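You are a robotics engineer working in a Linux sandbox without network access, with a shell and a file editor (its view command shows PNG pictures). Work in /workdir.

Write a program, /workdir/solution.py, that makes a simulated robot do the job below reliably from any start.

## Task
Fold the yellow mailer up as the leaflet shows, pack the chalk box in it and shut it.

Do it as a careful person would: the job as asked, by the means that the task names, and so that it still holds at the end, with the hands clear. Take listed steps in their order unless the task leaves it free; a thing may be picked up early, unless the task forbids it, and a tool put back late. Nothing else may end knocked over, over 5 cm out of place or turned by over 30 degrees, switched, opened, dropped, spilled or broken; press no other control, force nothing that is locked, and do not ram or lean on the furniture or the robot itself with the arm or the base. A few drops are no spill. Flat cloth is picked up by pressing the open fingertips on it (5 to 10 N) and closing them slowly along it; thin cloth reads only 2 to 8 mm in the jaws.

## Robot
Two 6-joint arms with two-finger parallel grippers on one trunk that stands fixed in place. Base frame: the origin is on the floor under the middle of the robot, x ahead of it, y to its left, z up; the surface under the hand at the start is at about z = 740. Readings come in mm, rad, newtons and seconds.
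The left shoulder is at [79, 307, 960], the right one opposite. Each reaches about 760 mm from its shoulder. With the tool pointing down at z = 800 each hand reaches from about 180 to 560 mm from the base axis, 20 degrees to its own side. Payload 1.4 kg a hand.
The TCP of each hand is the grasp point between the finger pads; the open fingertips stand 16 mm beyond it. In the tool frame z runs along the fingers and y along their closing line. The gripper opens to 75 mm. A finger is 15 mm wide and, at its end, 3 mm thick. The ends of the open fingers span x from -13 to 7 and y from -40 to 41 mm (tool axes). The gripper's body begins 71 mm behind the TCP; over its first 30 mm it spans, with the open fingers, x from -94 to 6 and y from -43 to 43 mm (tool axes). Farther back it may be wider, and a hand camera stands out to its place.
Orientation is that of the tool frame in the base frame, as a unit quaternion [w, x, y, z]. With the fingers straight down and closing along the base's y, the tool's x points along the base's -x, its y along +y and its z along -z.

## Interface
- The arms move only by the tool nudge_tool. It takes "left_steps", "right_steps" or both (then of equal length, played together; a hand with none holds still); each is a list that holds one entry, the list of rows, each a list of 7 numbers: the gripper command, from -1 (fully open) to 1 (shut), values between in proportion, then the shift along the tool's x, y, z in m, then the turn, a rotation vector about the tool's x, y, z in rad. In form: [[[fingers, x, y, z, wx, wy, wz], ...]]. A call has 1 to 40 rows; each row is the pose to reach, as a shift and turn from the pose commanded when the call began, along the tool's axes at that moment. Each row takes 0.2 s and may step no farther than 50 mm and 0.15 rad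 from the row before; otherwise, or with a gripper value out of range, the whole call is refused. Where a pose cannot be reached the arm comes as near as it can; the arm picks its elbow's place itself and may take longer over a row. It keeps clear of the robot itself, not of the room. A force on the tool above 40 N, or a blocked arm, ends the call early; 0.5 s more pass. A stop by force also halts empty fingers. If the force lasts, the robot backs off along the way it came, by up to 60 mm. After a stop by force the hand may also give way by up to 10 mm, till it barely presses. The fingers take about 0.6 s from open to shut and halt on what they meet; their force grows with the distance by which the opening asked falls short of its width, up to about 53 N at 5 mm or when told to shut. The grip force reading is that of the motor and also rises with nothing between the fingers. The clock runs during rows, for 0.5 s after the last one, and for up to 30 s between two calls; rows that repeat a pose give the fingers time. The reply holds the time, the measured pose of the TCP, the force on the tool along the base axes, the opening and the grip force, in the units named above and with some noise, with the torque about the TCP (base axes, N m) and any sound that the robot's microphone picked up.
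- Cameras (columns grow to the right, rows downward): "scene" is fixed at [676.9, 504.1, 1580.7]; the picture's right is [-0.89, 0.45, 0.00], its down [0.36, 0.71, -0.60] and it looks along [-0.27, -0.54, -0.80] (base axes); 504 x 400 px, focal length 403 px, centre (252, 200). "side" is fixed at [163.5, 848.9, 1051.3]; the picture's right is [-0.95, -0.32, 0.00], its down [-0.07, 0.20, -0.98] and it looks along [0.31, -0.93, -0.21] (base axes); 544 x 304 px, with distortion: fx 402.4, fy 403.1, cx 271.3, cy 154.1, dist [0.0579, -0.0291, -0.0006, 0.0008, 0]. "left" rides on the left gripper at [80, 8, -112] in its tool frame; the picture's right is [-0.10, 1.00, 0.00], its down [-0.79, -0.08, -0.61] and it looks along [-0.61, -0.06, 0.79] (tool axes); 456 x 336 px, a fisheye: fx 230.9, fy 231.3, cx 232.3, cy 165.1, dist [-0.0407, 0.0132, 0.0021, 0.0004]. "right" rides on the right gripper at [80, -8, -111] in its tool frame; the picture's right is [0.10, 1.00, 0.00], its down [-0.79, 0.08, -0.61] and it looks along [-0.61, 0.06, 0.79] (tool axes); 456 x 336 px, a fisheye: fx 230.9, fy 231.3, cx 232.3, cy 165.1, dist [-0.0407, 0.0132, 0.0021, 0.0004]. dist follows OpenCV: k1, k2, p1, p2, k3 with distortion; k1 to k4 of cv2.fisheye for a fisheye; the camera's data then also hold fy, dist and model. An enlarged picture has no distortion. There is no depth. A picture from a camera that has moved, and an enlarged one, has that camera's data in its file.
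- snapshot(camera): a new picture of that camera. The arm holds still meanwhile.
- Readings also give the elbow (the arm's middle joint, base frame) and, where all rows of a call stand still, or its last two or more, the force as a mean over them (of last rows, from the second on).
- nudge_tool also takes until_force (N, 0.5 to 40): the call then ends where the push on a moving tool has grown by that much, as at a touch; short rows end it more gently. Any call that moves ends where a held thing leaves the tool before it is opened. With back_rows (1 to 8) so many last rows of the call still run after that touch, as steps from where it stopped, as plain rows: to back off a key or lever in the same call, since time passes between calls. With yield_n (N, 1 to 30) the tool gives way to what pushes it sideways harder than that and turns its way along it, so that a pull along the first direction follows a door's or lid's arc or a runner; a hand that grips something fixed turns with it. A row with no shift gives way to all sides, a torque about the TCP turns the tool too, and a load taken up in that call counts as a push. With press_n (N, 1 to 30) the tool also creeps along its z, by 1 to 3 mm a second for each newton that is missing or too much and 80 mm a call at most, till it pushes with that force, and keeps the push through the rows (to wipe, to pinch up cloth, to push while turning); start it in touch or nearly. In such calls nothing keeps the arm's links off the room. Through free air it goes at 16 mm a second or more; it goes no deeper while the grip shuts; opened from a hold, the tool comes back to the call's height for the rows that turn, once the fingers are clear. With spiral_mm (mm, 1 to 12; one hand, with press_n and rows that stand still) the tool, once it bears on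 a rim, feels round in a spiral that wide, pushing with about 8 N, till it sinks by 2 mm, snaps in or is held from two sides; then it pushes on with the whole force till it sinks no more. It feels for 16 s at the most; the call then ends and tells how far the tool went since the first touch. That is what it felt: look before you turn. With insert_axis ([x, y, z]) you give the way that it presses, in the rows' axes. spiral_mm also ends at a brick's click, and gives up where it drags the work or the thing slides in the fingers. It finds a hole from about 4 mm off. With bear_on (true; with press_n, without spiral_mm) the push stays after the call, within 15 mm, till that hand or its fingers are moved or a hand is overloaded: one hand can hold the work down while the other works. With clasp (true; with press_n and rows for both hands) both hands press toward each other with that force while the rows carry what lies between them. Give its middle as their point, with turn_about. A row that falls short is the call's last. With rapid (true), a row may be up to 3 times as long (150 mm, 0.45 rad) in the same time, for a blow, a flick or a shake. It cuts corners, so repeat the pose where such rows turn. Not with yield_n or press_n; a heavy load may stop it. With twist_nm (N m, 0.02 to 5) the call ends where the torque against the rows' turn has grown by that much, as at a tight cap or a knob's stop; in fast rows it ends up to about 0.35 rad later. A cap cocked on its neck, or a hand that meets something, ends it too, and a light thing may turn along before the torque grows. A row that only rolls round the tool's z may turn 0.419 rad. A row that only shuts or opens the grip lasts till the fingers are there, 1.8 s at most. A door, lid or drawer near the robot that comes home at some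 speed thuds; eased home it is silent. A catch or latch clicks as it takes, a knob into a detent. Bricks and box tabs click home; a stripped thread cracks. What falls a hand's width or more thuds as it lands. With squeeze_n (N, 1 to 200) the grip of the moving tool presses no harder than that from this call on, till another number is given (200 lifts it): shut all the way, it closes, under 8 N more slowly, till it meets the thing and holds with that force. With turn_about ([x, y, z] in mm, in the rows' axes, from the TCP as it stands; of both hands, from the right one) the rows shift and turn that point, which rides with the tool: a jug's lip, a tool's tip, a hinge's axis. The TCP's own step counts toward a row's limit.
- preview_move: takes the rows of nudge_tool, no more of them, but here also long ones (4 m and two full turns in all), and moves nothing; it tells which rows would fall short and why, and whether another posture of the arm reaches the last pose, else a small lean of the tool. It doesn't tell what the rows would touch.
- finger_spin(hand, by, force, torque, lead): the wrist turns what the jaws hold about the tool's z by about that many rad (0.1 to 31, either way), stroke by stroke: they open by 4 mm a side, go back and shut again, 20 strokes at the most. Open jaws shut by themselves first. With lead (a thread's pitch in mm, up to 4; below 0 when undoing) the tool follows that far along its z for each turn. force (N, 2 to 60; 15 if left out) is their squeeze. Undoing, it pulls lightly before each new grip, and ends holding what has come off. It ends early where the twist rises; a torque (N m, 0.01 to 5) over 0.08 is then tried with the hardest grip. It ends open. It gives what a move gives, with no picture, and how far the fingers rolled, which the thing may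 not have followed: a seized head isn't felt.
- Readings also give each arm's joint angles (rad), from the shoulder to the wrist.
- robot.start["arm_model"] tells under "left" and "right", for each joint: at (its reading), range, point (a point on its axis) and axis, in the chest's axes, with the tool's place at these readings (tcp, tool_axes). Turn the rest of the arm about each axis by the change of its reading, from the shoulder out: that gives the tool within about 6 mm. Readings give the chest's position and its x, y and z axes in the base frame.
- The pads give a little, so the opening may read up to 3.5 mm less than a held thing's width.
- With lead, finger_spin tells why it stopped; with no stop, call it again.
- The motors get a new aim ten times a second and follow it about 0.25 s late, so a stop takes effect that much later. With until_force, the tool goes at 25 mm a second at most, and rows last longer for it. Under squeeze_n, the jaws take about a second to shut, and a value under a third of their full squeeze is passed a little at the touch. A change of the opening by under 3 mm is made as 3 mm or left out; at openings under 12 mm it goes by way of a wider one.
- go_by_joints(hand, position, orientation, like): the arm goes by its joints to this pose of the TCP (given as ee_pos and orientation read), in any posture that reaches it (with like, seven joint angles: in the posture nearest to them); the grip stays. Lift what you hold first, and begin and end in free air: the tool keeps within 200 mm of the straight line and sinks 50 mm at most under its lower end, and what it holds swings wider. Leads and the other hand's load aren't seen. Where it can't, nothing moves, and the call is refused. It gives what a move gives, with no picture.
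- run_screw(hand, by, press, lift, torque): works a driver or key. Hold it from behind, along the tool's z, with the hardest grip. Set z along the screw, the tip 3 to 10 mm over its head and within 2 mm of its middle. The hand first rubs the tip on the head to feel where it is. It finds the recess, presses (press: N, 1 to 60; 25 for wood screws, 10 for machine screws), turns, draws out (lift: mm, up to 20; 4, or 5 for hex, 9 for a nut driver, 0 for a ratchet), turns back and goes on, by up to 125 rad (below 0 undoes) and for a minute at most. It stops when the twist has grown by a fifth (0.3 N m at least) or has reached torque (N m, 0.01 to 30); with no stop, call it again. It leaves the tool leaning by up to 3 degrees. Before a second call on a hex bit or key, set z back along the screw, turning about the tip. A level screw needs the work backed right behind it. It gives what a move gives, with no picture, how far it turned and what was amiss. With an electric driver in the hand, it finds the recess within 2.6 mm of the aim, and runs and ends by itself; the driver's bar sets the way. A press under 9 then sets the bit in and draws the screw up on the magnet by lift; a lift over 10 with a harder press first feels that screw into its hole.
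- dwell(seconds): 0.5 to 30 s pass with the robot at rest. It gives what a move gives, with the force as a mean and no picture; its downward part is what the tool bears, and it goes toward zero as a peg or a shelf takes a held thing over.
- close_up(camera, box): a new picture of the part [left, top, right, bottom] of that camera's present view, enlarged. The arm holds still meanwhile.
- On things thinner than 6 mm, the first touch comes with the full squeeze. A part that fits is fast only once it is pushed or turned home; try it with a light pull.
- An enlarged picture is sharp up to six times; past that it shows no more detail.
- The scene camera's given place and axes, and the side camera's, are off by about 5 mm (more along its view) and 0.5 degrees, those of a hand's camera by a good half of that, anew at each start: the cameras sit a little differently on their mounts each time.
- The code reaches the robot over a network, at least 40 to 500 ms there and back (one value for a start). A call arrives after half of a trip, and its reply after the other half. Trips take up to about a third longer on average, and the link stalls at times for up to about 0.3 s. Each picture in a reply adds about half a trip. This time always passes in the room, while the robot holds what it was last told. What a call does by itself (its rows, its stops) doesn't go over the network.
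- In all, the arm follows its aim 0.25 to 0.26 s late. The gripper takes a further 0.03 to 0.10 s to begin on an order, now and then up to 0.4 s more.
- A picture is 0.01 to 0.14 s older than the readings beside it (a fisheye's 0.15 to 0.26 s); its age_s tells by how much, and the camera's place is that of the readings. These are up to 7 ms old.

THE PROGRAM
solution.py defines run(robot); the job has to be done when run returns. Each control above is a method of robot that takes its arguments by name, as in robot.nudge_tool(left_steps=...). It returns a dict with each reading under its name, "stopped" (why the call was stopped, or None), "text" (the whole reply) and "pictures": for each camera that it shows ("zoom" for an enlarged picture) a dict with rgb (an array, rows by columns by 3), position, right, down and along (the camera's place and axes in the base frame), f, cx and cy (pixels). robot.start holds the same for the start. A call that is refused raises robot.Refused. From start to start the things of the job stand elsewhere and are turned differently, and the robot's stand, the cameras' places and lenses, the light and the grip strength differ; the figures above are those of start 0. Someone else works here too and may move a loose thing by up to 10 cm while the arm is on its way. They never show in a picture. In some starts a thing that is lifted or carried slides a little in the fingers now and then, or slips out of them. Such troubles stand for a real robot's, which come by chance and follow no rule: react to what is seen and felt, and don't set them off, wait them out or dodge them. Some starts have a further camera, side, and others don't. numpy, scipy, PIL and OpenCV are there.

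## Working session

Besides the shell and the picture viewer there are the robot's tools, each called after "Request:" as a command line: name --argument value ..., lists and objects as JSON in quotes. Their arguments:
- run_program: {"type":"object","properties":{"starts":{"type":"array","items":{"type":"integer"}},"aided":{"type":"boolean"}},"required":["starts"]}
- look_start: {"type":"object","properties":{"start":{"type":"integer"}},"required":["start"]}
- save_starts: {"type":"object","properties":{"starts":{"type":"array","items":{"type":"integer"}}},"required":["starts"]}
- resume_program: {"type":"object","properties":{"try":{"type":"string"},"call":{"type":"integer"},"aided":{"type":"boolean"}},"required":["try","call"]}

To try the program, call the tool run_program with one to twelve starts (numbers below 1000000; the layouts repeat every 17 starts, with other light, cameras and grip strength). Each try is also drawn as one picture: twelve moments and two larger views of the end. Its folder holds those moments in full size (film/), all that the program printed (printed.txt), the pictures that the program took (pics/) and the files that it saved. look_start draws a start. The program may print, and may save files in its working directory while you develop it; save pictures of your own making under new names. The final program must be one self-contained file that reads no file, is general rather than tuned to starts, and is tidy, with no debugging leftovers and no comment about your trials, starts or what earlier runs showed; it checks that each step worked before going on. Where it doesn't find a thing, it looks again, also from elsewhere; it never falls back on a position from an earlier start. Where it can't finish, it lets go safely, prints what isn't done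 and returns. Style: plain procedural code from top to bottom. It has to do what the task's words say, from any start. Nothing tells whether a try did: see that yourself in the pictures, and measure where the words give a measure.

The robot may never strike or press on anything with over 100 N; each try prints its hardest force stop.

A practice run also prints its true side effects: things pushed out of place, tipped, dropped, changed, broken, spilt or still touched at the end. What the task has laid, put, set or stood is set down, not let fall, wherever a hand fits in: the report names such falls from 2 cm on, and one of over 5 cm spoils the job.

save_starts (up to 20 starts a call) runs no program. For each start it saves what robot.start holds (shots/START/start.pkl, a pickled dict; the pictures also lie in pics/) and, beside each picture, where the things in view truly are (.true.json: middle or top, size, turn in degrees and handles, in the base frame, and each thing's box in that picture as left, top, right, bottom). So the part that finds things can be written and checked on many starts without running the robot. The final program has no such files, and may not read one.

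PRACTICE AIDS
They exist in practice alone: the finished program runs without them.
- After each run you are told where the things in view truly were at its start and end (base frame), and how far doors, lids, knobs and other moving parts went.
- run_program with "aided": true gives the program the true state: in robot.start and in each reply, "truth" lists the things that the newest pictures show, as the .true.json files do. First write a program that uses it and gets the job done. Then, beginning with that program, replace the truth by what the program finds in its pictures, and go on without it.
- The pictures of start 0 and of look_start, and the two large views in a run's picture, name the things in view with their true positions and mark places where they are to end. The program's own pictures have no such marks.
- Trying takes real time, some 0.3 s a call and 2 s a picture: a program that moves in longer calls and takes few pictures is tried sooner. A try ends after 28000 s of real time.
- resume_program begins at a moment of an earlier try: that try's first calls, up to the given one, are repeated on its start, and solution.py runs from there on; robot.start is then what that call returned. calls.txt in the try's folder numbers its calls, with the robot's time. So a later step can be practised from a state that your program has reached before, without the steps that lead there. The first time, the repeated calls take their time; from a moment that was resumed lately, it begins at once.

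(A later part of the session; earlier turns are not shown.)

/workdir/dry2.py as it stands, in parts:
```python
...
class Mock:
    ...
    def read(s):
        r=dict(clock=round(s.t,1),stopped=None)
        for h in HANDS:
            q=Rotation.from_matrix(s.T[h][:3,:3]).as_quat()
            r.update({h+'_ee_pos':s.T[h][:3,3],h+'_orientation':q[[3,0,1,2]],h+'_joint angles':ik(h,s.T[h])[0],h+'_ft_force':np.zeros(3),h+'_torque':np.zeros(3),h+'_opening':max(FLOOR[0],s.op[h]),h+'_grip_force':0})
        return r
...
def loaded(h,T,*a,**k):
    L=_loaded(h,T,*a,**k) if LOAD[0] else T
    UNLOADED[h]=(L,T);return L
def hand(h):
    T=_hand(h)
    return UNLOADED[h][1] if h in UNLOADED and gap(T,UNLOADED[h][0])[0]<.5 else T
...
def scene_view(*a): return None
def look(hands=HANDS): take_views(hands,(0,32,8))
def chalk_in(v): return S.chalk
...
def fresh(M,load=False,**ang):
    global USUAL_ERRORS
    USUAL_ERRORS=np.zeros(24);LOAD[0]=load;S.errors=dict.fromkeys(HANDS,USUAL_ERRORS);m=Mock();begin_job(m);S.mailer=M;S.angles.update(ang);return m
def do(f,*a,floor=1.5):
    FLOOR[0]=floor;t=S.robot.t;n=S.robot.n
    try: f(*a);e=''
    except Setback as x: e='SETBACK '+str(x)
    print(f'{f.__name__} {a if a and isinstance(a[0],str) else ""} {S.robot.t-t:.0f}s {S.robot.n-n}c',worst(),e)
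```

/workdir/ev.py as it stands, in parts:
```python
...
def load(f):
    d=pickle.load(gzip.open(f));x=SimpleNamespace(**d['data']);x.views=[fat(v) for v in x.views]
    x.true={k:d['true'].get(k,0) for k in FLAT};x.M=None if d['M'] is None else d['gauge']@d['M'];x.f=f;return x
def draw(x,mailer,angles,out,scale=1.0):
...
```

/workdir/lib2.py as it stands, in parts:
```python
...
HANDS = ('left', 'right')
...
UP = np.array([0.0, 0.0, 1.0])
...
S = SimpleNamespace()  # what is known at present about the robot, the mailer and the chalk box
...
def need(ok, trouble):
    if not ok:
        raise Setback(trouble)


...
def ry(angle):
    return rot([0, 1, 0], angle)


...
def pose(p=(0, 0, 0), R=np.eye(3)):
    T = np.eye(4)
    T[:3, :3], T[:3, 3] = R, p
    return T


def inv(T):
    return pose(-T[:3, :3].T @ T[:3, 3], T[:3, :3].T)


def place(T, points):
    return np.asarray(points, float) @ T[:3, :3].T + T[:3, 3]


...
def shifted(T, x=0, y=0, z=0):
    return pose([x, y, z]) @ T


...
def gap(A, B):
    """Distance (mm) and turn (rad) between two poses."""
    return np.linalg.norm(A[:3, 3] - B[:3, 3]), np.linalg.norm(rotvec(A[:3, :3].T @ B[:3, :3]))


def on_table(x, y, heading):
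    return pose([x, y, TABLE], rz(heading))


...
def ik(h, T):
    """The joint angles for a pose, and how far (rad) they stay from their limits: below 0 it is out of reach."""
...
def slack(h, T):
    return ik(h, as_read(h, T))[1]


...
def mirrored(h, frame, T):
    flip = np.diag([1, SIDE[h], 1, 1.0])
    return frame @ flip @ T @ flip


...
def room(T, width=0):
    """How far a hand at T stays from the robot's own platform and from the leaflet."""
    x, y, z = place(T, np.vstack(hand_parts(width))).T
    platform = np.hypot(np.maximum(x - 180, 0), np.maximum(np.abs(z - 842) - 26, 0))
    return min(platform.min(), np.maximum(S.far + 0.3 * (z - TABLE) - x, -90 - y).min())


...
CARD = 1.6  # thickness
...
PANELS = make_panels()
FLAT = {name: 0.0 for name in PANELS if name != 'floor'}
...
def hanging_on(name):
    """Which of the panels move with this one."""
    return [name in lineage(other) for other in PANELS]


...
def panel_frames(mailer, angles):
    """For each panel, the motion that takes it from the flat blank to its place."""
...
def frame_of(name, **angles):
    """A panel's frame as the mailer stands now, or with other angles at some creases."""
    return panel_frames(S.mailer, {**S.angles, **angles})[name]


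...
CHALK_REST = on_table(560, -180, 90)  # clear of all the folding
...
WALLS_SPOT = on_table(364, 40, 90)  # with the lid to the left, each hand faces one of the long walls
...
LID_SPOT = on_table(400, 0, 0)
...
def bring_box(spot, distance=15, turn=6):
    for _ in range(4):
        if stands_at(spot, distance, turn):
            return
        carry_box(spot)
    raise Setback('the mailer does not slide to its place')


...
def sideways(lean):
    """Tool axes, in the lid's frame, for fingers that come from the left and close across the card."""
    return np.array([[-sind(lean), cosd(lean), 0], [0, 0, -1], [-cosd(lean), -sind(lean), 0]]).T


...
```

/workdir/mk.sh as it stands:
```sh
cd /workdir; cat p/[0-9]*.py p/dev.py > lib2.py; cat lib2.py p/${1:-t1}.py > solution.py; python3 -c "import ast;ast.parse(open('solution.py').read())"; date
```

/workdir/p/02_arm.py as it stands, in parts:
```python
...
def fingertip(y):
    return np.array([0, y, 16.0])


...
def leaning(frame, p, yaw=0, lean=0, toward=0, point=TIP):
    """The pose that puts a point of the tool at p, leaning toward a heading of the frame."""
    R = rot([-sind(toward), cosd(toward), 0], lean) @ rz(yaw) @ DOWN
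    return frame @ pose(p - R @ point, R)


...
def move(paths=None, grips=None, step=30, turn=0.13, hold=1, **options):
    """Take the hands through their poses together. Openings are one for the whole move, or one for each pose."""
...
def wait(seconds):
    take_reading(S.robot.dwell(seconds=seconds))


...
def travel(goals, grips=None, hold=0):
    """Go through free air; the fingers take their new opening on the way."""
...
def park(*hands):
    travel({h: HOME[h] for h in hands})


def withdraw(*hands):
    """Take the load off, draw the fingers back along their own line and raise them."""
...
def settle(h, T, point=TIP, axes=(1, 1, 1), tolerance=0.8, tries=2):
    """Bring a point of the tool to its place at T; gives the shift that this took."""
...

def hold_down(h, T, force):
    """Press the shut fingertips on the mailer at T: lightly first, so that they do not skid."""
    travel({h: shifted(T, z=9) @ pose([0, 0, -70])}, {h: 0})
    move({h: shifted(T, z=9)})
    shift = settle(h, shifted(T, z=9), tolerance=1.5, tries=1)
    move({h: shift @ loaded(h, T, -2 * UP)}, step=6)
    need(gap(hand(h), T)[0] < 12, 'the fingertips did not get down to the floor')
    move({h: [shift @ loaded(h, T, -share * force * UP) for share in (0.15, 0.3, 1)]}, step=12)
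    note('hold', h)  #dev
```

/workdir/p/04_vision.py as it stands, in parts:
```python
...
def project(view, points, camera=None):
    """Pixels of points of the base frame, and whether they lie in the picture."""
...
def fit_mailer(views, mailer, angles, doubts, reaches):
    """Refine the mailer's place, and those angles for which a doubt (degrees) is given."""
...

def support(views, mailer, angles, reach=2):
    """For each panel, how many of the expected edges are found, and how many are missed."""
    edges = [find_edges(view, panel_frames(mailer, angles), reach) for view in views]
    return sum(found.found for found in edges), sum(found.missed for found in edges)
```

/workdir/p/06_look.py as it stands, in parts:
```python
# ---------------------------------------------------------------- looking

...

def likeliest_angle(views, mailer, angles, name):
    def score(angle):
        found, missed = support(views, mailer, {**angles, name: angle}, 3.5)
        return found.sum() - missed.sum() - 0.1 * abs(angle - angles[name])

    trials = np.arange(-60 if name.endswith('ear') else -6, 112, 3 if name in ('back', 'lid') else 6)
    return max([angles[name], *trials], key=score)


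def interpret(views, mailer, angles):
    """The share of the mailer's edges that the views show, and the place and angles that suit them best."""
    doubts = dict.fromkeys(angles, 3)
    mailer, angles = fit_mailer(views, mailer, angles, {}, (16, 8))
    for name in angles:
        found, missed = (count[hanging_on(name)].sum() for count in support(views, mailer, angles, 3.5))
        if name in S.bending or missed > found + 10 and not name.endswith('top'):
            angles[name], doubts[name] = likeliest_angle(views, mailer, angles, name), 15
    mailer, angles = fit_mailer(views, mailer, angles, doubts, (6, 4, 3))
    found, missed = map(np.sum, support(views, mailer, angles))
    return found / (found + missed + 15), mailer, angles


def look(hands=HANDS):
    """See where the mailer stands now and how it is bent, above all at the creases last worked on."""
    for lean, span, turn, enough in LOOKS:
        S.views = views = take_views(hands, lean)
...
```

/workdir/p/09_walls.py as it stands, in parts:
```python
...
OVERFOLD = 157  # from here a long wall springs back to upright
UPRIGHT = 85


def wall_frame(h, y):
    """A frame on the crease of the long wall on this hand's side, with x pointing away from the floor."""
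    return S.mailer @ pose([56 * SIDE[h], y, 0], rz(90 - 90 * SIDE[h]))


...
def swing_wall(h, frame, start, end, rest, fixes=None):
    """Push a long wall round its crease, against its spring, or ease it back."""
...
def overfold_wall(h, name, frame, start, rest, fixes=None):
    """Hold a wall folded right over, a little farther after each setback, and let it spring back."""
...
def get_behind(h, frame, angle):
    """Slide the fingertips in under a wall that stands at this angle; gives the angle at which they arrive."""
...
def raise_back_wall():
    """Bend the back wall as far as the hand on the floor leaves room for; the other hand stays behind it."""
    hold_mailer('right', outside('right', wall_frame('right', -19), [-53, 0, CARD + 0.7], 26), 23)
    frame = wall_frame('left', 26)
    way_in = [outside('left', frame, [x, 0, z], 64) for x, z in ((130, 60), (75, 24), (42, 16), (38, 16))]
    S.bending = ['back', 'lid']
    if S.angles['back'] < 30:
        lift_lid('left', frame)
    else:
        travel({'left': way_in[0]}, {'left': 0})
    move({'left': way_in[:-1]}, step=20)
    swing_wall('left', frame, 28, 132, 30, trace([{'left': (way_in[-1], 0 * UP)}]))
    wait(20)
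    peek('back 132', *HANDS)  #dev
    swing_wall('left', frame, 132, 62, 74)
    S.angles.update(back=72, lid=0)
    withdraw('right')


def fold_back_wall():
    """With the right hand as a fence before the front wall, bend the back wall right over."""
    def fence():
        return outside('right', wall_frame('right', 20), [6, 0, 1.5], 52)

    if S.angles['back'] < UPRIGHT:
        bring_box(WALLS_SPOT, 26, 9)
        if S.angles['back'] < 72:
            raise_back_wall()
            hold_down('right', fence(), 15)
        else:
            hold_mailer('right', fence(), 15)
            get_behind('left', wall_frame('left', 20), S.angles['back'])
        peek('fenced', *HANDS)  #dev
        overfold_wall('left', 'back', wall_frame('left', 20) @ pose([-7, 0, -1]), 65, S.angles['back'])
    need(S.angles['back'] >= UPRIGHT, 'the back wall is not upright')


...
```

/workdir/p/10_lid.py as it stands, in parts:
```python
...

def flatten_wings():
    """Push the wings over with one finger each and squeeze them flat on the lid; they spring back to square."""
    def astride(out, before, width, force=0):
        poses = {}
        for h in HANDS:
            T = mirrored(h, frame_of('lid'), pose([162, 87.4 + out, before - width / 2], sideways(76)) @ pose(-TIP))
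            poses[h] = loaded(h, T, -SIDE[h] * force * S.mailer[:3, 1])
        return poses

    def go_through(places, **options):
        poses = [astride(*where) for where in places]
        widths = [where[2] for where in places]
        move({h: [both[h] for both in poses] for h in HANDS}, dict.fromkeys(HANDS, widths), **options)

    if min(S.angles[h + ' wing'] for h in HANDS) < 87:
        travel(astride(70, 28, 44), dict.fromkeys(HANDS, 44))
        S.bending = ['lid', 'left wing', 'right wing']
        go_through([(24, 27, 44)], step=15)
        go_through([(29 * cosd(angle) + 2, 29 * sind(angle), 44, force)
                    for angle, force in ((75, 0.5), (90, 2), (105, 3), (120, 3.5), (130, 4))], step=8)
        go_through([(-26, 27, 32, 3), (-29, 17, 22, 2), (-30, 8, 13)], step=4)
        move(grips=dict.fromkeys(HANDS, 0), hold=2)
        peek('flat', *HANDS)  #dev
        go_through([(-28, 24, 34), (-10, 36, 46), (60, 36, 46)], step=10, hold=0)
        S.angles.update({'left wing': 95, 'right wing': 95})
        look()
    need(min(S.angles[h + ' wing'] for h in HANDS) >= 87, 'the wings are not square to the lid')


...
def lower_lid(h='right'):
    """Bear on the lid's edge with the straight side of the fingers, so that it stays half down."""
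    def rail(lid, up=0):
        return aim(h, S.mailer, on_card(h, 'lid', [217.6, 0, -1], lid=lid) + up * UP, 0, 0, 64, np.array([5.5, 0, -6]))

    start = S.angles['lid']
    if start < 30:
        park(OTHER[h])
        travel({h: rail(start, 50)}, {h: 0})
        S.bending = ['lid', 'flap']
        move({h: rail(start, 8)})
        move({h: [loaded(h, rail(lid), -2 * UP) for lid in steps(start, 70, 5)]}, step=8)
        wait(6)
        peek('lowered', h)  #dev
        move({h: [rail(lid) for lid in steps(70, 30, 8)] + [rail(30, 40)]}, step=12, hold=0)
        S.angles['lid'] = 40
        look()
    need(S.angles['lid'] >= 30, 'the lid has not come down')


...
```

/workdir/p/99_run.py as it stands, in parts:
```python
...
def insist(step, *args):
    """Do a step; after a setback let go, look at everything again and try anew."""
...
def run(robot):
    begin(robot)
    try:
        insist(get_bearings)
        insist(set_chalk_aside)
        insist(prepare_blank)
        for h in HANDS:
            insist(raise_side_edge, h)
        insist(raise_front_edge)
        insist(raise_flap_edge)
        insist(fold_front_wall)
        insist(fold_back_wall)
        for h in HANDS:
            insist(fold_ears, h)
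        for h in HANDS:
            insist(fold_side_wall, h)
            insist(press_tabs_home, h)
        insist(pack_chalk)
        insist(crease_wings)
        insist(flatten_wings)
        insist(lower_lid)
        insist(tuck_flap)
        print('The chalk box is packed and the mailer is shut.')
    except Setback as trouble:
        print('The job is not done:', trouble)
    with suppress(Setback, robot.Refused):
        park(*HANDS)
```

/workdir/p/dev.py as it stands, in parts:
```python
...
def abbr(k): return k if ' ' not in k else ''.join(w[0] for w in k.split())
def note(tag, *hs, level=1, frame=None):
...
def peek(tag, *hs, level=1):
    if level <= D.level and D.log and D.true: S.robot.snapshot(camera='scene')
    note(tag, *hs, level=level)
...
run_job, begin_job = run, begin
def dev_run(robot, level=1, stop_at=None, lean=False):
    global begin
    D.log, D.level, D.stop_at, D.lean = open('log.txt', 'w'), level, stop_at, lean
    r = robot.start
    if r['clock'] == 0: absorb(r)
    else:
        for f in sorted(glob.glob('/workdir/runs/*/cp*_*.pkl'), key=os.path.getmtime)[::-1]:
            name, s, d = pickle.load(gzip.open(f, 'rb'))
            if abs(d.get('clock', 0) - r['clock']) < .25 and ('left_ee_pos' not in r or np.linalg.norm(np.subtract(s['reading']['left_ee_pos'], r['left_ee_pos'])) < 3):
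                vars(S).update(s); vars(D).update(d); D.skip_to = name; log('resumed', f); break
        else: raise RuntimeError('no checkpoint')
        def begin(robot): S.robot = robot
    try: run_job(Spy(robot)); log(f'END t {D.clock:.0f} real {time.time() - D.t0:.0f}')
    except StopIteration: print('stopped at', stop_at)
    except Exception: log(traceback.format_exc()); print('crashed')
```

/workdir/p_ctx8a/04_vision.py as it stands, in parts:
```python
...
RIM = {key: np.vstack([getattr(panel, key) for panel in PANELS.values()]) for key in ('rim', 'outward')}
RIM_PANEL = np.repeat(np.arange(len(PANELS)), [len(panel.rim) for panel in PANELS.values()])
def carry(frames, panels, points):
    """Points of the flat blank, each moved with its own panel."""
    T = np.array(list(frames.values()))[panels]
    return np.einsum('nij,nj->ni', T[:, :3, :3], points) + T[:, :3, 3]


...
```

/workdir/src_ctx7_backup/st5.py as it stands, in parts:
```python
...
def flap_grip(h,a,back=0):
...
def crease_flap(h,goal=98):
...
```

```bash
cd /workdir; python3 - <<'E'
import cv2,numpy as np
fs=['runs/062_start4/pics/%s_scene.png'%k for k in ('296','307')]+sorted(__import__('glob').glob('runs/062_start4/film/08*'))
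ims=[cv2.imread(f) for f in fs[:2]]
ims=[cv2.resize(i[130:330,130:400],None,fx=2.2,fy=2.2,interpolation=cv2.INTER_CUBIC) for i in ims]
cv2.imwrite('/tmp/a.png',np.hstack(ims))
E
sed -n '/^24[0-9]/,/^26[0-9]/p' runs/062_start4/calls.txt | cut -c1-100 | head -30
```

```text
240 546.0 s nudge_tool
241 546.8 s nudge_tool
242 547.9 s nudge_tool
243 548.9 s nudge_tool
244 550.0 s nudge_tool
245 551.0 s nudge_tool
246 571.6 s dwell
247 571.8 s snapshot
248 572.9 s nudge_tool
249 573.9 s nudge_tool
250 575.0 s nudge_tool
251 576.0 s nudge_tool
252 577.0 s nudge_tool
253 577.9 s nudge_tool
254 580.2 s nudge_tool
255 583.1 s nudge_tool
256 584.6 s nudge_tool
257 585.6 s nudge_tool
258 587.3 s nudge_tool
259 589.8 s nudge_tool
260 589.9 s snapshot
```

View /tmp/a.png

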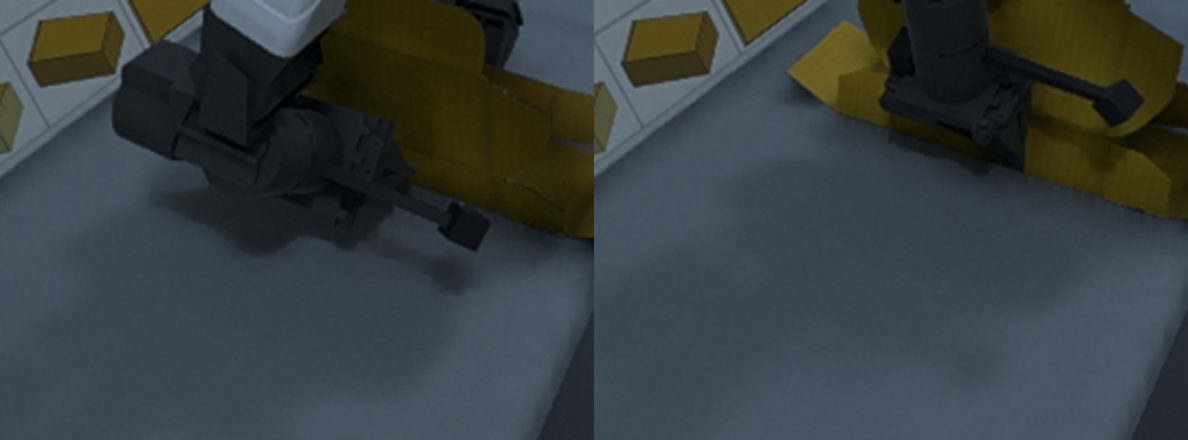

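```bash
cd /workdir; sed -n '/== pack_chalk/,$p' runs/062_start7/log.txt | cut -c1-175 | head -42; for s in 6 11 20; do echo "--- $s"; sed -n '/== lower_lid/,$p' runs/062_start$s/log.txt | cut -c1-160 | head -9; done
```

```text
== pack_chalk call 540 t 1143 real 2735
1143 green [0. 0. 0.]
1159 over chalk [1.9 -3.2] | R[131 -191 64] F[-2 1 0] op75.0
   chalk now [386.0, -181.0, 770.0] 91.0 12
   chalk now [393.0, -5.0, 794.0] 91.0 12
   chalk now [398.0, -3.0, 766.0] 91.0 13
1171 set | R[-2 -15 16] F[0 2 0] op51.7
   chalk now [398.0, -4.0, 754.0] 90.0 0
1180 look31 q0.90 M[413 9] 0 err[-0.6 -0.3] -0.2 li:86/90
1180 green [30. 24. 8.]
== crease_wings call 558 t 1180 real 2802
   chalk now [388.0, -10.0, 754.0] 91.0 0
   mailer now [384.2   5.6] 1
1207 look32 q0.89 M[402 4] 1 err[-0.9 1. ] 0.0 rfe:93/90 rbe:86/90 | front=90
1228 wing | L[37 76 115] F[0 1 1] op0.9 | R[47 -108 113] F[1 -1 0] op0.9 | lw=116 rw=18
1239 wing | L[38 102 114] F[-1 0 0] op0.9 | R[36 -76 115] F[-1 0 -1] op0.9 | lw=49 rw=116
   chalk now [390.0, -8.0, 754.0] 91.0 0
1250 look33 q0.89 M[404 4] 0 err[-0.3 0.3] -0.3 li:87/90 rfe:93/90 | lw=61 rw=62
== flatten_wings call 587 t 1250 real 2960
   chalk now [393.0, -7.0, 754.0] 90.0 0
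1275 flat | L[55 57 110] F[0 1 1] op4.9 | R[55 -57 111] F[-1 -1 1] op4.4 | lw=172 rw=172
   chalk now [396.0, -4.0, 754.0] 89.0 0
1284 look34 q0.87 M[407 10] -1 err[-1. 0.9] 0.2 | lw=95 rw=94
== lower_lid call 598 t 1284 real 3026
   chalk now [391.0, -4.0, 754.0] 91.0 0
1316 lowered | R[-28 -2 82] F[1 -1 1] | back=92 flap=23 lid=73
1324 look35 q0.87 M[402 9] 0 err[-0.1 0. ] 0.1 rfe:93/90 | lid=44
== tuck_flap call 609 t 1324 real 3103
1352 guided | L[63 -1 41] F[5 -1 -2] | R[-19 -7 65] F[5 3 1] op51.9 | lid=88
   chalk now [383.0, -2.0, 754.0] 91.0 0
1369 pressed | L[63 -1 43] F[-1 1 0] | R[-17 -6 67] F[0 -4 25] op71.2 | flap=12
   chalk now [371.0, -2.0, 754.0] 92.0 0
   mailer now [362.9  13.8] 2
1390 look36 q0.79 M[381 11] 1 err[-0.1 -0.2] -0.0 lid:85/55 rfe:93/90 flap:89/17 | flap=17 lid=55
LEAN ['lid', 'flap'] False
1390 SETBACK the lid has not stayed shut | L[-43 83 175] F[2 0 -1] | R[-48 -85 174] F[1 0 0]
1414 look37 q0.90 M[380 12] 1 err[-0.9 1. ] 0.2 
1437 guided | L[60 -1 44] F[1 0 0] | R[-20 -7 64] F[3 5 1] op51.7 | flap=20 lid=88
1454 pressed | L[63 0 44] F[0 0 0] | R[-17 -8 67] F[0 -3 25] op70.9 | flap=15
   chalk now [352.0, -3.0, 754.0] 90.0 0
   mailer now [344.   13.1] -1
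1475 look38 q0.89 M[362 10] -1 err[-0.7 0.1] 0.0 | flap=17 lid=55
--- 6
== lower_lid call 579 t 1261 real 3085
   chalk now [395.0, -10.0, 754.0] 95.0 0
1294 lowered | R[-30 -4 79] F[1 0 2] | back=92 flap=24 lid=74
1302 look34 q0.82 M[396 1] 3 err[0.3 -0.5] 0.1 li:87/90 | lid=45
== tuck_flap call 590 t 1302 real 3168
1332 guided | L[60 -1 44] F[1 0 1] | R[-19 -8 64] F[2 1 3] op52.2 | lid=88
   chalk now [386.0, -10.0, 754.0] 96.0 0
1350 pressed | L[64 -1 46] F[-1 1 1] | R[-16 -5 66] F[3 -1 22] op71.4 | flap=12 front=92
   chalk now [373.0, -13.0, 754.0] 92.0 0
--- 11
== lower_lid call 581 t 1414 real 3241
   chalk now [410.0, -13.0, 754.0] -88.0 0
1451 lowered | R[-25 -3 84] F[1 0 2] | back=92 flap=24 lid=70
1461 look33 q0.88 M[406 4] 3 err[-0.7 0.6] -0.0 lfe:86/90 li:87/91 lbe:85/90 rt:90/94 | lid=42
== tuck_flap call 592 t 1461 real 3326
1493 guided | L[61 -1 42] F[3 -1 -1] | R[-20 -9 63] F[2 1 0] op52.4 | lid=88
   chalk now [402.0, -12.0, 754.0] -88.0 0
1512 pressed | L[62 -1 43] F[-1 0 -1] | R[-18 -7 65] F[1 -3 22] op71.5 | flap=12 front=92
   chalk now [397.0, -10.0, 754.0] -86.0 0
--- 20
== lower_lid call 720 t 1656 real 3689
   chalk now [408.0, -14.0, 754.0] 92.0 0
1689 lowered | R[-27 -2 82] F[1 0 1] | back=92 flap=25 lid=72
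1698 look42 q0.89 M[403 6] -0 err[0. -0.1] -0.1 lbe:84/90 | lid=44
== tuck_flap call 731 t 1698 real 3768
1730 guided | L[62 -1 43] F[0 2 0] | R[-20 -8 64] F[3 1 1] op51.6 | lid=88
   chalk now [399.0, -12.0, 754.0] 93.0 0
1749 pressed | L[63 -1 44] F[0 0 0] | R[-18 -4 65] F[1 -2 22] op71.0 | flap=15 front=92
1771 look43 q0.90 M[391 8] 0 err[-0.4 -0.2] -0.1 lbe:84/90 | flap=19 lid=55
```

```bash
cd /workdir; cat p/crease_flap.txt; cat > lk.py <<'E'
exec(open('ev.py').read())
x=load(sys.argv[1]);q,m,a=x.seen
draw(x,m,a,'/tmp/a.png',1.0)
E
python3 lk.py runs/062_start7/look036.pkl
```

```text
def flap_grip(h, angle, back=0):
    frame = frame_of('flap', flap=angle, lid=S.angles['lid'] - np.interp(angle, [30, 80], [0, 8]))
    return mirrored(h, frame, pose([238, 0, CARD / 2], sideways(0) @ ry(-25)) @ pose([0, 0, -16 - back]))


def crease_flap(h='right'):
    """Bend the flap half way only: its spring is what will hold the lid shut."""
    start = S.angles['flap']
    if start < 42:
        def turned(angle):
            crease = place(frame_of('flap'), [217.6, 0, 0])
            return loaded(h, flap_grip(h, angle), -min(9, (angle - start) / 4) * UP, crease)

        park(OTHER[h])
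        travel({h: flap_grip(h, start, 45)}, {h: 40})
        move({h: flap_grip(h, start)})
        move(grips={h: 0}, hold=2)
        need(opening(h) > 0.6, 'the flap is not in the fingers')
        move({h: [turned(angle) for angle in steps(start, 98, 8)]}, step=10, turn=0.149)
        wait(3)
        peek('flap', h)  #dev
        move({h: [turned(angle) for angle in steps(98, 65, 8)] + [flap_grip(h, 55)]}, step=10, turn=0.149, hold=0)
        move(grips={h: 30}, hold=2)
        move({h: flap_grip(h, 55, 60)}, hold=0)
        S.angles['flap'] = 52
        look('lid', 'flap')
    need(S.angles['flap'] >= 42, 'the flap is not creased')
```

View /tmp/a.png

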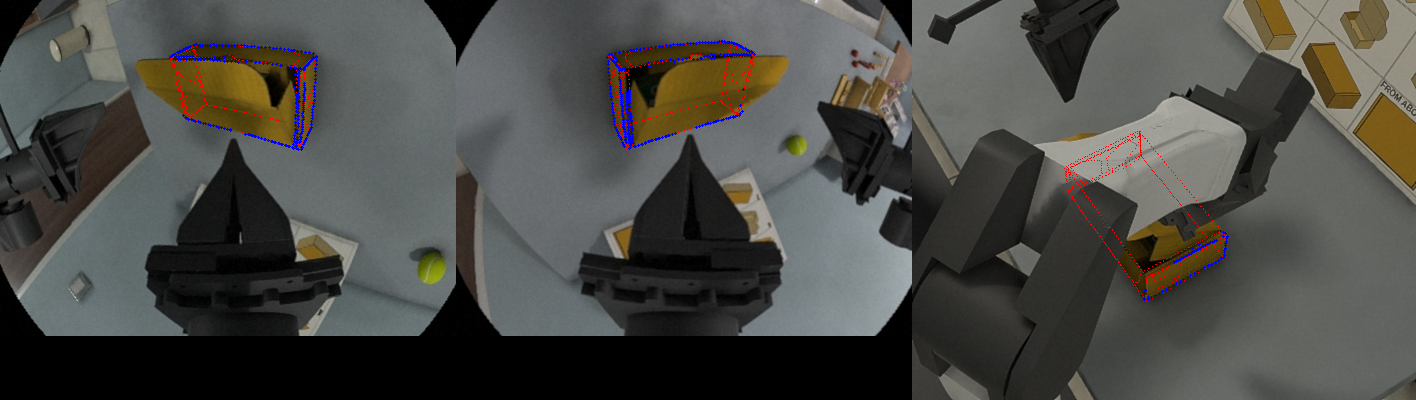

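```bash
cd /workdir; cat > ed.py <<'E'
def sub(f,*pairs):
    s=open('/workdir/p/'+f).read()
    for a,b in pairs:
        assert s.count(a)==1,(f,a,s.count(a))
        s=s.replace(a,b)
    open('/workdir/p/'+f,'w').write(s)
def between(f,a,b,new):
    s=open('/workdir/p/'+f).read()
    i=s.index(a);j=s.index(b,i+1) if b else len(s)
    open('/workdir/p/'+f,'w').write(s[:i]+new+s[j:])
E
python3 - <<'E'
from ed import *
between('02_arm.py','def hold_down',None,'''def hold_down(h, T, force, width=0):
    """Press the lower fingertip down at T: lightly first, so that it does not skid."""
    lower = min((place(T, fingertip(y)) for y in (width / 2, -width / 2)), key=lambda tip: tip[2])
    travel({h: shifted(T, z=9) @ pose([0, 0, -70])}, {h: width})
    move({h: shifted(T, z=9)})
    shift = settle(h, shifted(T, z=9), tolerance=1.5, tries=1)
    move({h: shift @ loaded(h, T, -2 * UP, lower)}, step=6)
    need(gap(hand(h), T)[0] < 12, 'the fingertips did not get down')
    move({h: [shift @ loaded(h, T, -share * force * UP, lower) for share in (0.15, 0.3, 1)]}, step=12)
    note('hold', h)  #dev


''')
between('09_walls.py','def fold_back_wall','# ------','''def fold_back_wall():
    """Bend the back wall right over against a fence: one finger stands on the table, and the other meets the front
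    wall half way up, so that the mailer neither slides nor tips."""
    if S.angles['back'] < UPRIGHT:
        bring_box(WALLS_SPOT, 26, 9)
        if S.angles['back'] < 62:
            raise_back_wall()
        else:
            park('right')
            get_behind('left', wall_frame('left', 20), S.angles['back'])
        hold_down('right', leaning(wall_frame('right', 20), [18.5, 0, 1.5], 90, 58, 0, fingertip(-12)), 15, 24)
        peek('fenced', *HANDS)  #dev
        overfold_wall('left', 'back', wall_frame('left', 20) @ pose([-9, 0, -1]), 60, S.angles['back'])
    need(S.angles['back'] >= UPRIGHT, 'the back wall is not upright')


''')
sub('09_walls.py',("""    wait(20)
    peek('back 132', *HANDS)  #dev
    swing_wall('left', frame, 132, 62, 74)
    S.angles.update(back=72, lid=0)
    withdraw('right')
""","""    wait(HOLD1)
    peek('back 132', *HANDS)  #dev
    swing_wall('left', frame, 132, 56, 72)
    S.angles.update(back=70, lid=0)
    withdraw('right')
    look(['right'])
    need(S.angles['back'] > 55, 'the back wall has not come up')
"""),("UPRIGHT = 85\n","UPRIGHT = 85\nHOLD1 = 2\n"))
t=open('p/crease_flap.txt').read().replace("look('lid', 'flap')","look()").replace("        move({h: flap_grip(h, start)})\n","        S.bending = ['lid', 'flap']\n        move({h: flap_grip(h, start)})\n")
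sub('10_lid.py',("def flatten_wings():",t+"def flatten_wings():"))
sub('99_run.py',("        insist(flatten_wings)\n","        insist(crease_flap)\n        insist(flatten_wings)\n"))
sub('dev.py',("def dev_run(robot, level=1, stop_at=None, lean=False):","def dev_run(robot, level=1, stop_at=None, lean=False, instead={}):"),("D.skip_to = name;","D.skip_to = instead.get(name, name);"))
sub('04_vision.py',("def support(views",'''def silhouette(view, frames):
    """The pixels of a view that the panels cover."""
    mask = np.zeros(view.card.shape, 'u1')
    pixels = np.round(project(view, carry(frames, RIM_PANEL, RIM['rim']))[0].clip(-9999, 9999)).astype('i4')
    for k in range(len(PANELS)):
        cv2.fillPoly(mask, [pixels[RIM_PANEL == k]], 1)
    return mask


def yellow_covered(views, mailer, angles):
    """How many more square cm of yellow than of other things the panels cover in the views."""
    frames = panel_frames(mailer, angles)
    return sum(view.card[silhouette(view, frames) > 0].sum() * (gap(view.pose, mailer)[0] / view.lens['f'] / 10) ** 2
               for view in views)


def yellow_left_over(view, mailer, angles):
    """The share of the yellow patch round the mailer that its panels do not account for."""
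    mask = silhouette(view, panel_frames(mailer, angles))
    labels = cv2.connectedComponents((view.card > 0).astype('u1'))[1]
    patch = np.isin(labels, labels[mask > 0]) & (labels > 0)
    return (patch & (cv2.dilate(mask, np.ones((7, 7))) == 0)).sum() / (patch.sum() + 500)


def support(views'''))
between('06_look.py','def likeliest_angle','def look','''def likeliest_angle(views, mailer, angles, name):
    def score(angle):
        trial = {**angles, name: angle}
        found, missed = map(np.sum, support(views, mailer, trial, 3.5))
        return found - missed + 2 * yellow_covered(views, mailer, trial) - 0.1 * abs(angle - angles[name])

    trials = np.arange(-60 if name.endswith('ear') else -6, 112, 3 if name in ('back', 'lid') else 6)
    return max([angles[name], *trials], key=score)


def interpret(views, mailer, angles):
    """How well the mailer can be made to suit the views, from 0 to 1, and its place and angles for that."""
    doubts = dict.fromkeys(angles, 3)
    mailer, angles = fit_mailer(views, mailer, angles, {}, (16, 8))
    for name in angles:
        found, missed = (count[hanging_on(name)].sum() for count in support(views, mailer, angles, 3.5))
        if name in S.bending or missed > found + 10 and not name.endswith('top'):
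            angles[name], doubts[name] = likeliest_angle(views, mailer, angles, name), 15
    mailer, angles = fit_mailer(views, mailer, angles, doubts, (6, 4, 3))
    found, missed = map(np.sum, support(views, mailer, angles))
    left_over = np.mean([yellow_left_over(view, mailer, angles) for view in views if view.camera in HANDS])
    return found / (found + missed + 15) - left_over, mailer, angles


''')
E
cat > p/t1.py <<'E'
def run(robot): dev_run(robot, 1, 'fold_ears left' if robot.start['clock'] < 900 else None, True, {'flatten_wings': 'crease_flap'})
E
sh mk.sh; cat > e3.py <<'E'
exec(open('ev.py').read())
files=sys.argv[1:]
for f in files:
    x=load(f);S.bending=x.changed;t=time.time()
    q,m,a=interpret(x.views,x.mailer,dict(x.angles))
    def bad(a): return ' '.join(f'{abbr(k)}:{a[k]:.0f}/{v:.0f}' for k,v in x.true.items() if abs(a[k]-v)>(2.9 if k in('front','back','lid') else 5))
    E=inv(x.M)@m
    print(f[9:-4].replace('/look',':'),len(x.views),f'q{x.seen[0]:.2f}>{q:.2f} e{np.linalg.norm(E[:2,3]):.0f}',bad(x.seen[2]),'=>',bad(a),flush=True)
E
python3 e3.py runs/062_start7/look0{16,35,36,37}.pkl runs/062_start4/look013.pkl; cat > d7.py <<'E'
exec(open('dry2.py').read())
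for load in (False,):
    fresh(on_table(364,40,90),load);S.setbacks=0;S.chalk=CHALK_REST;PARKED[0]=True;S.bending=()
    S.angles.update(front=89,flap=20,**{'left inner':22,'right inner':22})
    do(fold_back_wall)
    S.mailer=LID_SPOT;S.angles={k:90 for k in FLAT};S.angles.update({'lid':0,'flap':20,'left wing':62,'right wing':62});PARKED[0]=False
    for f in (crease_flap,flatten_wings,lower_lid,tuck_flap): do(f)
E
python3 d7.py
```

```text
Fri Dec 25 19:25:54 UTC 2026
start7:016 2 q0.84>0.84 e1 li:56/27 => li:56/27
start7:035 3 q0.87>0.87 e0  => 
start7:036 3 q0.79>0.87 e0 lid:85/55 flap:89/17 => 
start7:037 3 q0.90>0.90 e1  => 
start4:013 2 q0.89>0.89 e1 li:44/22 => li:44/22
fold_back_wall  93s 51c arms=40@swing_wall:1291 2/2 L[-60, -43, -58] R[-19, 43, -72] 
crease_flap  24s 9c r:spare=-6@crease_flap:1627 r:body=9@crease_flap:1627 
flatten_wings  20s 7c  
lower_lid  26s 6c  
tuck_flap  50s 20c l:far=10@tuck_flap:1718 
```

```bash
cd /workdir; sed -n 1,62p dry2.py | cut -c1-220 | grep -n -i "spare\|body" ; grep -n -A22 "def crease_flap\|def flap_tilt\|def flap" src/st4.py | head -60
```

```text
38:                A,sp=cloud(h,s.T[h],s.op[h]);s.A[h]=A;low(h[0]+':spare',sp*100)
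39:                low(h[0]+':body',plat(A,155) if LOAD[0] else plat(A,180))
```

```bash
cd /workdir; grep -n -i "flap" src/*.py | head -20; cat > c4.py <<'E'
exec(open('dry2.py').read())
fresh(LID_SPOT,False);S.angles={k:90 for k in FLAT};S.angles.update({'lid':0,'flap':20,'left wing':62,'right wing':62})
def grip(h,angle,tilt,v,lean=0):
    frame = frame_of('flap', flap=angle, lid=S.angles['lid'] - np.interp(angle, [30, 80], [0, 8]))
    return mirrored(h, frame, pose([238, v, CARD / 2], sideways(lean) @ ry(tilt)) @ pose([0, 0, -16]))
for x in (400,420,440):
  S.mailer=on_table(x,0,0)
  for tilt in (-25,-45,0,25):
    T=[grip('right',a,tilt,0) for a in (20,60,80,98)]
    print(x,tilt,[round(slack('right',t),2) for t in T],[round(room(t)) for t in T],T[0][:3,2].round(2),T[-1][:3,2].round(2),ik('right',T[-1])[0].round(2) if x==400 else '')
print(np.array(S.arm_model['right']['range']).tolist())
E
python3 c4.py
```

```text
src/arm1.py:94:    o.append(' '.join(f"{''.join(w[0] for w in k.split()) if k!='tuck flap' else 'flap'}={v:.0f}" for k,v in sorted(t.items())))
src/base0.py:63:    LOC={'back wall':([82,0],[56,0]),'front wall':([-81.7,0],[-56,0]),'lid':([162.8,0],[107.9,0]),'tuck flap':([240.8,0],[217.8,0])}
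src/e3.py:6:    tuck_flap()
src/model0.py:12:    add('flap','lid',(217.6,0),(0,-1),both([(217.6,82.6),(241,82.6),(249.6,80.9),(256.9,76),(261.8,68.7),(263.5,60)]))
src/st2.py:27:    E=wall_frame('left',20);edge=161.6+45.9*cosd(S['ang']['tuck flap']);G=lambda p,lean:outside('left',E,p,lean)
src/st2.py:30:    flap=S['ang']['tuck flap'];spot=lambda b:G(polar(52,b)+polar(109.7,1.6*b)+polar(30,1.75*b+flap)-polar(3,1.75*b+flap+90),np.interp(b,[0,20],[56,62]))
src/st2.py:43:    lift_edge('left',pose([217.6,0,0],Rz(180)),45.9,'tuck flap',yaw=90,roll=30)
src/st5.py:36:def flap_grip(h,a,back=0):
src/st5.py:38:    return mirrored(h,frames(flap=a,lid=S['ang']['lid']-np.interp(a,[30,80],[0,8]))['flap'],pose([238,0,.8],R)@pose([0,0,-16-back]))
src/st5.py:39:def over_flap(h,s,n,op):
src/st5.py:42:def crease_flap(h,goal=98):
src/st5.py:43:    a0=S['ang']['tuck flap'];park(OTHER[h])
src/st5.py:44:    move(**{h:[aloft(h,flap_grip(h,a0,50),260),flap_grip(h,a0,45),flap_grip(h,a0)]},grip={h:40},squeeze_n=200);move(grip={h:0},hold=2);say('pinch',h)
src/st5.py:45:    L=lambda a:loaded(h,flap_grip(h,a),[0,0,-min(9,(a-a0)/4)],tf(frames()['flap'],[217.6,0,0]))
src/st5.py:47:    move(**{h:[L(a) for a in steps(goal,65,8)]+[flap_grip(h,55)]},step=10,turn=.149,hold=0);move(grip={h:30},hold=2)
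src/st5.py:48:    move(**{h:[flap_grip(h,55,50),over_flap(h,65,30,44)]},grip={h:[30,44]},hold=0);look();rep('flap')
src/st5.py:49:def flatten_flap(h):
src/st5.py:50:    park(OTHER[h]);move(**{h:[aloft(h,over_flap(h,65,30,44),230),over_flap(h,65,30,44)]},grip={h:44},hold=0)
src/st5.py:51:    move(**{h:over_flap(h,28,28,44)},step=15);down=np.array([0,0,-1.])
src/st5.py:53:    move(**{h:[L(over_flap(h,33*cosd(a)+2,33*sind(a),44),N) for a,N in ((60,1),(75,2),(90,3),(105,4),(120,4.5),(132,5))]},step=8);say('pushed',h)
400 -25 [np.float64(0.91), np.float64(0.86), np.float64(0.61), np.float64(-0.06)] [195, 157, 89, 42] [ 0.3  0.4 -0.8] [ 0.9  0.4 -0. ] [ 0.9  0.8  0.   2.4 -1.6  2.  -1.6]
400 -45 [np.float64(1.04), np.float64(0.69), np.float64(0.4), np.float64(-0.15)] [187, 154, 96, 63] [ 0.2  0.7 -0.7] [ 0.7  0.7 -0. ] [ 0.7  0.8  0.   2.5 -1.7  1.5 -1.6]
400 0 [np.float64(0.39), np.float64(0.8), np.float64(0.6), np.float64(0.16)] [197, 158, 93, 55] [ 0.3  0.  -0.9] [ 1.  0. -0.] [ 1.   0.9  0.   2.1 -1.4  2.6 -1.6]
400 25 [np.float64(-1.32), np.float64(0.44), np.float64(0.26), np.float64(0.06)] [177, 157, 103, 79] [ 0.3 -0.4 -0.8] [ 0.9 -0.4 -0. ] [ 1.   1.   0.   1.6 -1.1  3.  -1.6]
420 -25 [np.float64(0.87), np.float64(0.92), np.float64(0.63), np.float64(-0.01)] [175, 168, 101, 62] [ 0.3  0.4 -0.8] [ 0.9  0.4 -0. ] 
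420 -45 [np.float64(1.02), np.float64(0.76), np.float64(0.44), np.float64(-0.1)] [167, 168, 110, 83] [ 0.2  0.7 -0.7] [ 0.7  0.7 -0. ] 
420 0 [np.float64(0.33), np.float64(0.82), np.float64(0.64), np.float64(0.19)] [177, 168, 106, 75] [ 0.3  0.  -0.9] [ 1.  0. -0.] 
420 25 [np.float64(-1.41), np.float64(0.46), np.float64(0.27), np.float64(0.09)] [157, 169, 119, 99] [ 0.3 -0.4 -0.8] [ 0.9 -0.4 -0. ] 
440 -25 [np.float64(0.83), np.float64(0.9), np.float64(0.65), np.float64(0.03)] [155, 154, 114, 82] [ 0.3  0.4 -0.8] [ 0.9  0.4 -0. ] 
440 -45 [np.float64(1.0), np.float64(0.83), np.float64(0.47), np.float64(-0.04)] [147, 152, 126, 103] [ 0.2  0.7 -0.7] [ 0.7  0.7 -0. ] 
440 0 [np.float64(0.25), np.float64(0.84), np.float64(0.67), np.float64(0.23)] [157, 157, 121, 95] [ 0.3  0.  -0.9] [ 1.  0. -0.] 
440 25 [np.float64(-1.51), np.float64(0.46), np.float64(0.29), np.float64(0.13)] [137, 154, 136, 119] [ 0.3 -0.4 -0.8] [ 0.9 -0.4 -0. ] 
[[-2.58309, 3.01942], [-1.53589, 2.05949], [0.0, 0.0], [0.03491, 3.05433], [-1.53589, 1.53589], [0.03491, 3.10669], [-2.05949, 2.05949]]
```

```bash
cd /workdir; sed -i 's/sideways(0) @ ry(-25)/sideways(0) @ ry(-4)/' p/10_lid.py; sh mk.sh; python3 d7.py; ls runs/062_start7/cp* | tail -6; (ls runs/062_start{6,7,11,20}/look0*.pkl runs/062_start{1,4,9}/look01*.pkl > files.txt; wc -l files.txt; cp lib2.py lib3.py; sed 's/lib2.py/lib3.py/' ev.py > ev3.py; sed 's/ev.py/ev3.py/' e3.py > e3b.py; nohup nice python3 e3b.py $(cat files.txt) > e3.txt 2>&1 &)
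```

```text
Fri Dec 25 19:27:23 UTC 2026
fold_back_wall  93s 51c arms=40@swing_wall:1291 2/2 L[-60, -43, -58] R[-19, 43, -72] 
crease_flap  24s 9c r:body=13@crease_flap:1627 
flatten_wings  20s 7c  
lower_lid  26s 6c  
tuck_flap  50s 20c l:far=10@tuck_flap:1718 
runs/062_start7/cp0540_pack_chalk.pkl
runs/062_start7/cp0540_press_tabs_home_right.pkl
runs/062_start7/cp0558_crease_wings.pkl
runs/062_start7/cp0587_flatten_wings.pkl
runs/062_start7/cp0598_lower_lid.pkl
runs/062_start7/cp0609_tuck_flap.pkl
198 files.txt
```

Request:
resume_program --try "062_start4" --call 218 --aided true

```text
start 4: the program crashed; ended at 497 s after 0 calls; force stops 0; side effects: none; picture: runs/063_start4/film.png
truly, at the start (base frame, mm): yellow mailer middle [339.0, 160.0, 741.0], turned -64.0 degrees; chalk box middle [338.0, -98.0, 752.0], turned 33.0 degrees; yellow mailer inside top [342.0, 162.0, 742.0], turned -64.0 degrees; yellow mailer left outer wall middle [286.0, 270.0, 741.0], turned to 0.0 degrees (shut 90.0, open 0.0); yellow mailer left wall top middle [273.0, 295.0, 741.0], turned to 0.0 degrees (shut 90.0, open 0.0); yellow mailer right front ear middle [317.0, 19.0, 741.0], turned to -0.0 degrees (shut 90.0, open 0.0); yellow mailer left inner wall middle [261.0, 320.0, 741.0], turned to 0.0 degrees (shut 90.0, open 0.0); yellow mailer left front ear middle [215.0, 231.0, 741.0], turned to -0.0 degrees (shut 90.0, open 0.0); yellow mailer left back ear middle [360.0, 301.0, 741.0], turned to 0.0 degrees (shut 90.0, open 0.0); yellow mailer right inner wall middle [416.0, -1.0, 741.0], turned to 0.0 degrees (shut 90.0, open 0.0); yellow mailer right wall top middle [404.0, 24.0, 741.0], turned to 0.0 degrees (shut 90.0, open 0.0); yellow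 mailer right outer wall middle [392.0, 50.0, 741.0], turned to 0.0 degrees (shut 90.0, open 0.0); yellow mailer front wall middle [265.0, 124.0, 741.0], turned to 0.0 degrees (shut 90.0, open 0.0); yellow mailer back wall middle [413.0, 195.0, 741.0], turned to -0.0 degrees (shut 90.0, open 0.0); yellow mailer left lid wing middle [441.0, 328.0, 741.0], turned to 0.0 degrees (shut 90.0, open 0.0); yellow mailer lid middle [485.0, 230.0, 741.0], turned to -0.0 degrees (shut 90.0, open 0.0)
truly, at the end (base frame, mm): yellow mailer middle [361.0, 43.0, 741.0], turned -2.0 degrees; chalk box middle [557.0, -175.0, 752.0], turned 91.0 degrees; yellow mailer inside top [361.0, 47.0, 742.0], turned -2.0 degrees; yellow mailer left front ear middle [241.0, -14.0, 765.0], turned to -13.4 degrees (shut 90.0, open 0.0); yellow mailer front wall middle [358.0, -13.0, 767.0], turned to 89.3 degrees (shut 90.0, open 0.0); yellow mailer left outer wall middle [239.0, 48.0, 741.0], turned to 0.1 degrees (shut 90.0, open 0.0); yellow mailer left lid wing middle [261.0, 212.0, 741.0], turned to 0.5 degrees (shut 90.0, open 0.0); yellow mailer left wall top middle [210.0, 49.0, 741.0], turned to -0.8 degrees (shut 90.0, open 0.0); yellow mailer left inner wall middle [184.0, 50.0, 750.0], turned to 22.2 degrees (shut 90.0, open 0.0); yellow mailer tuck flap middle [371.0, 282.0, 749.0], turned to 19.9 degrees (shut 90.0, open 0.0); yellow mailer lid middle [367.0, 206.0, 741.0], turned to 0.0 degrees (shut 90.0, open 0.0); yellow mailer left back ear middle [246.0, 128.0, 741.0], turned to 0.3 degrees (shut 90.0, open 0.0); yellow mailer back wall middle [364.0, 125.0, 741.0], turned to -0.0 degrees (shut 90.0, open 0.0); yellow mailer right front ear middle [475.0, -24.0, 765.0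], turned to -13.4 degrees (shut 90.0, open 0.0); yellow mailer right lid wing middle [474.0, 203.0, 741.0], turned to 0.2 degrees (shut 90.0, open 0.0); yellow mailer right outer wall middle [483.0, 38.0, 741.0], turned to 0.0 degrees (shut 90.0, open 0.0)
truly, parts that move: yellow mailer left outer wall turns from 90 (shut) to 0 (open) degrees: 0 at the start, -0.2 to 0.1 on the way, 0.1 at the end; yellow mailer left wall top turns from 90 (shut) to 0 (open) degrees: 0 at the start, -1.4 to 13.6 on the way, -0.8 at the end; yellow mailer right front ear turns from 90 (shut) to 0 (open) degrees: -0 at the start, -28.4 to 0.1 on the way, -13.4 at the end; yellow mailer left inner wall turns from 90 (shut) to 0 (open) degrees: 0 at the start, 0 to 53 on the way, 22.2 at the end; yellow mailer left front ear turns from 90 (shut) to 0 (open) degrees: -0 at the start, -28.4 to 0.1 on the way, -13.4 at the end; yellow mailer left back ear turns from 90 (shut) to 0 (open) degrees: 0 at the start, 0 to 0.3 on the way, 0.3 at the end; yellow mailer right inner wall turns from 90 (shut) to 0 (open) degrees: 0 at the start, 0 to 48.2 on the way, 22.8 at the end; yellow mailer right wall top turns from 90 (shut) to 0 (open) degrees: 0 at the start, -0.8 to 13.3 on the way, 0.1 at the end
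Traceback (most recent call last):
  File "solution.py", line 1935, in run
    def run(robot): dev_run(robot, 1, 'fold_ears left' if robot.start['clock'] < 900 else None, True, {'flatten_wings': 'crease_flap'})
                    ~~~~~~~^^^^^^^^^^^^^^^^^^^^^^^^^^^^^^^^^^^^^^^^^^^^^^^^^^^^^^^^^^^^^^^^^^^^^^^^^^^^^^^^^^^^^^^^^^^^^^^^^^^^^^^^^^^^
  File "solution.py", line 1930, in dev_run
    else: raise RuntimeError('no checkpoint')
          ^^^^^^^^^^^^^^^^^^^^^^^^^^^^^^^^^^^
RuntimeError: no checkpoint
```

```bash
cd /workdir; ls -dt runs/* | head -2; cat runs/063*/log.txt | cut -c1-170
```

```text
runs/063_start4
runs/062_start20
```

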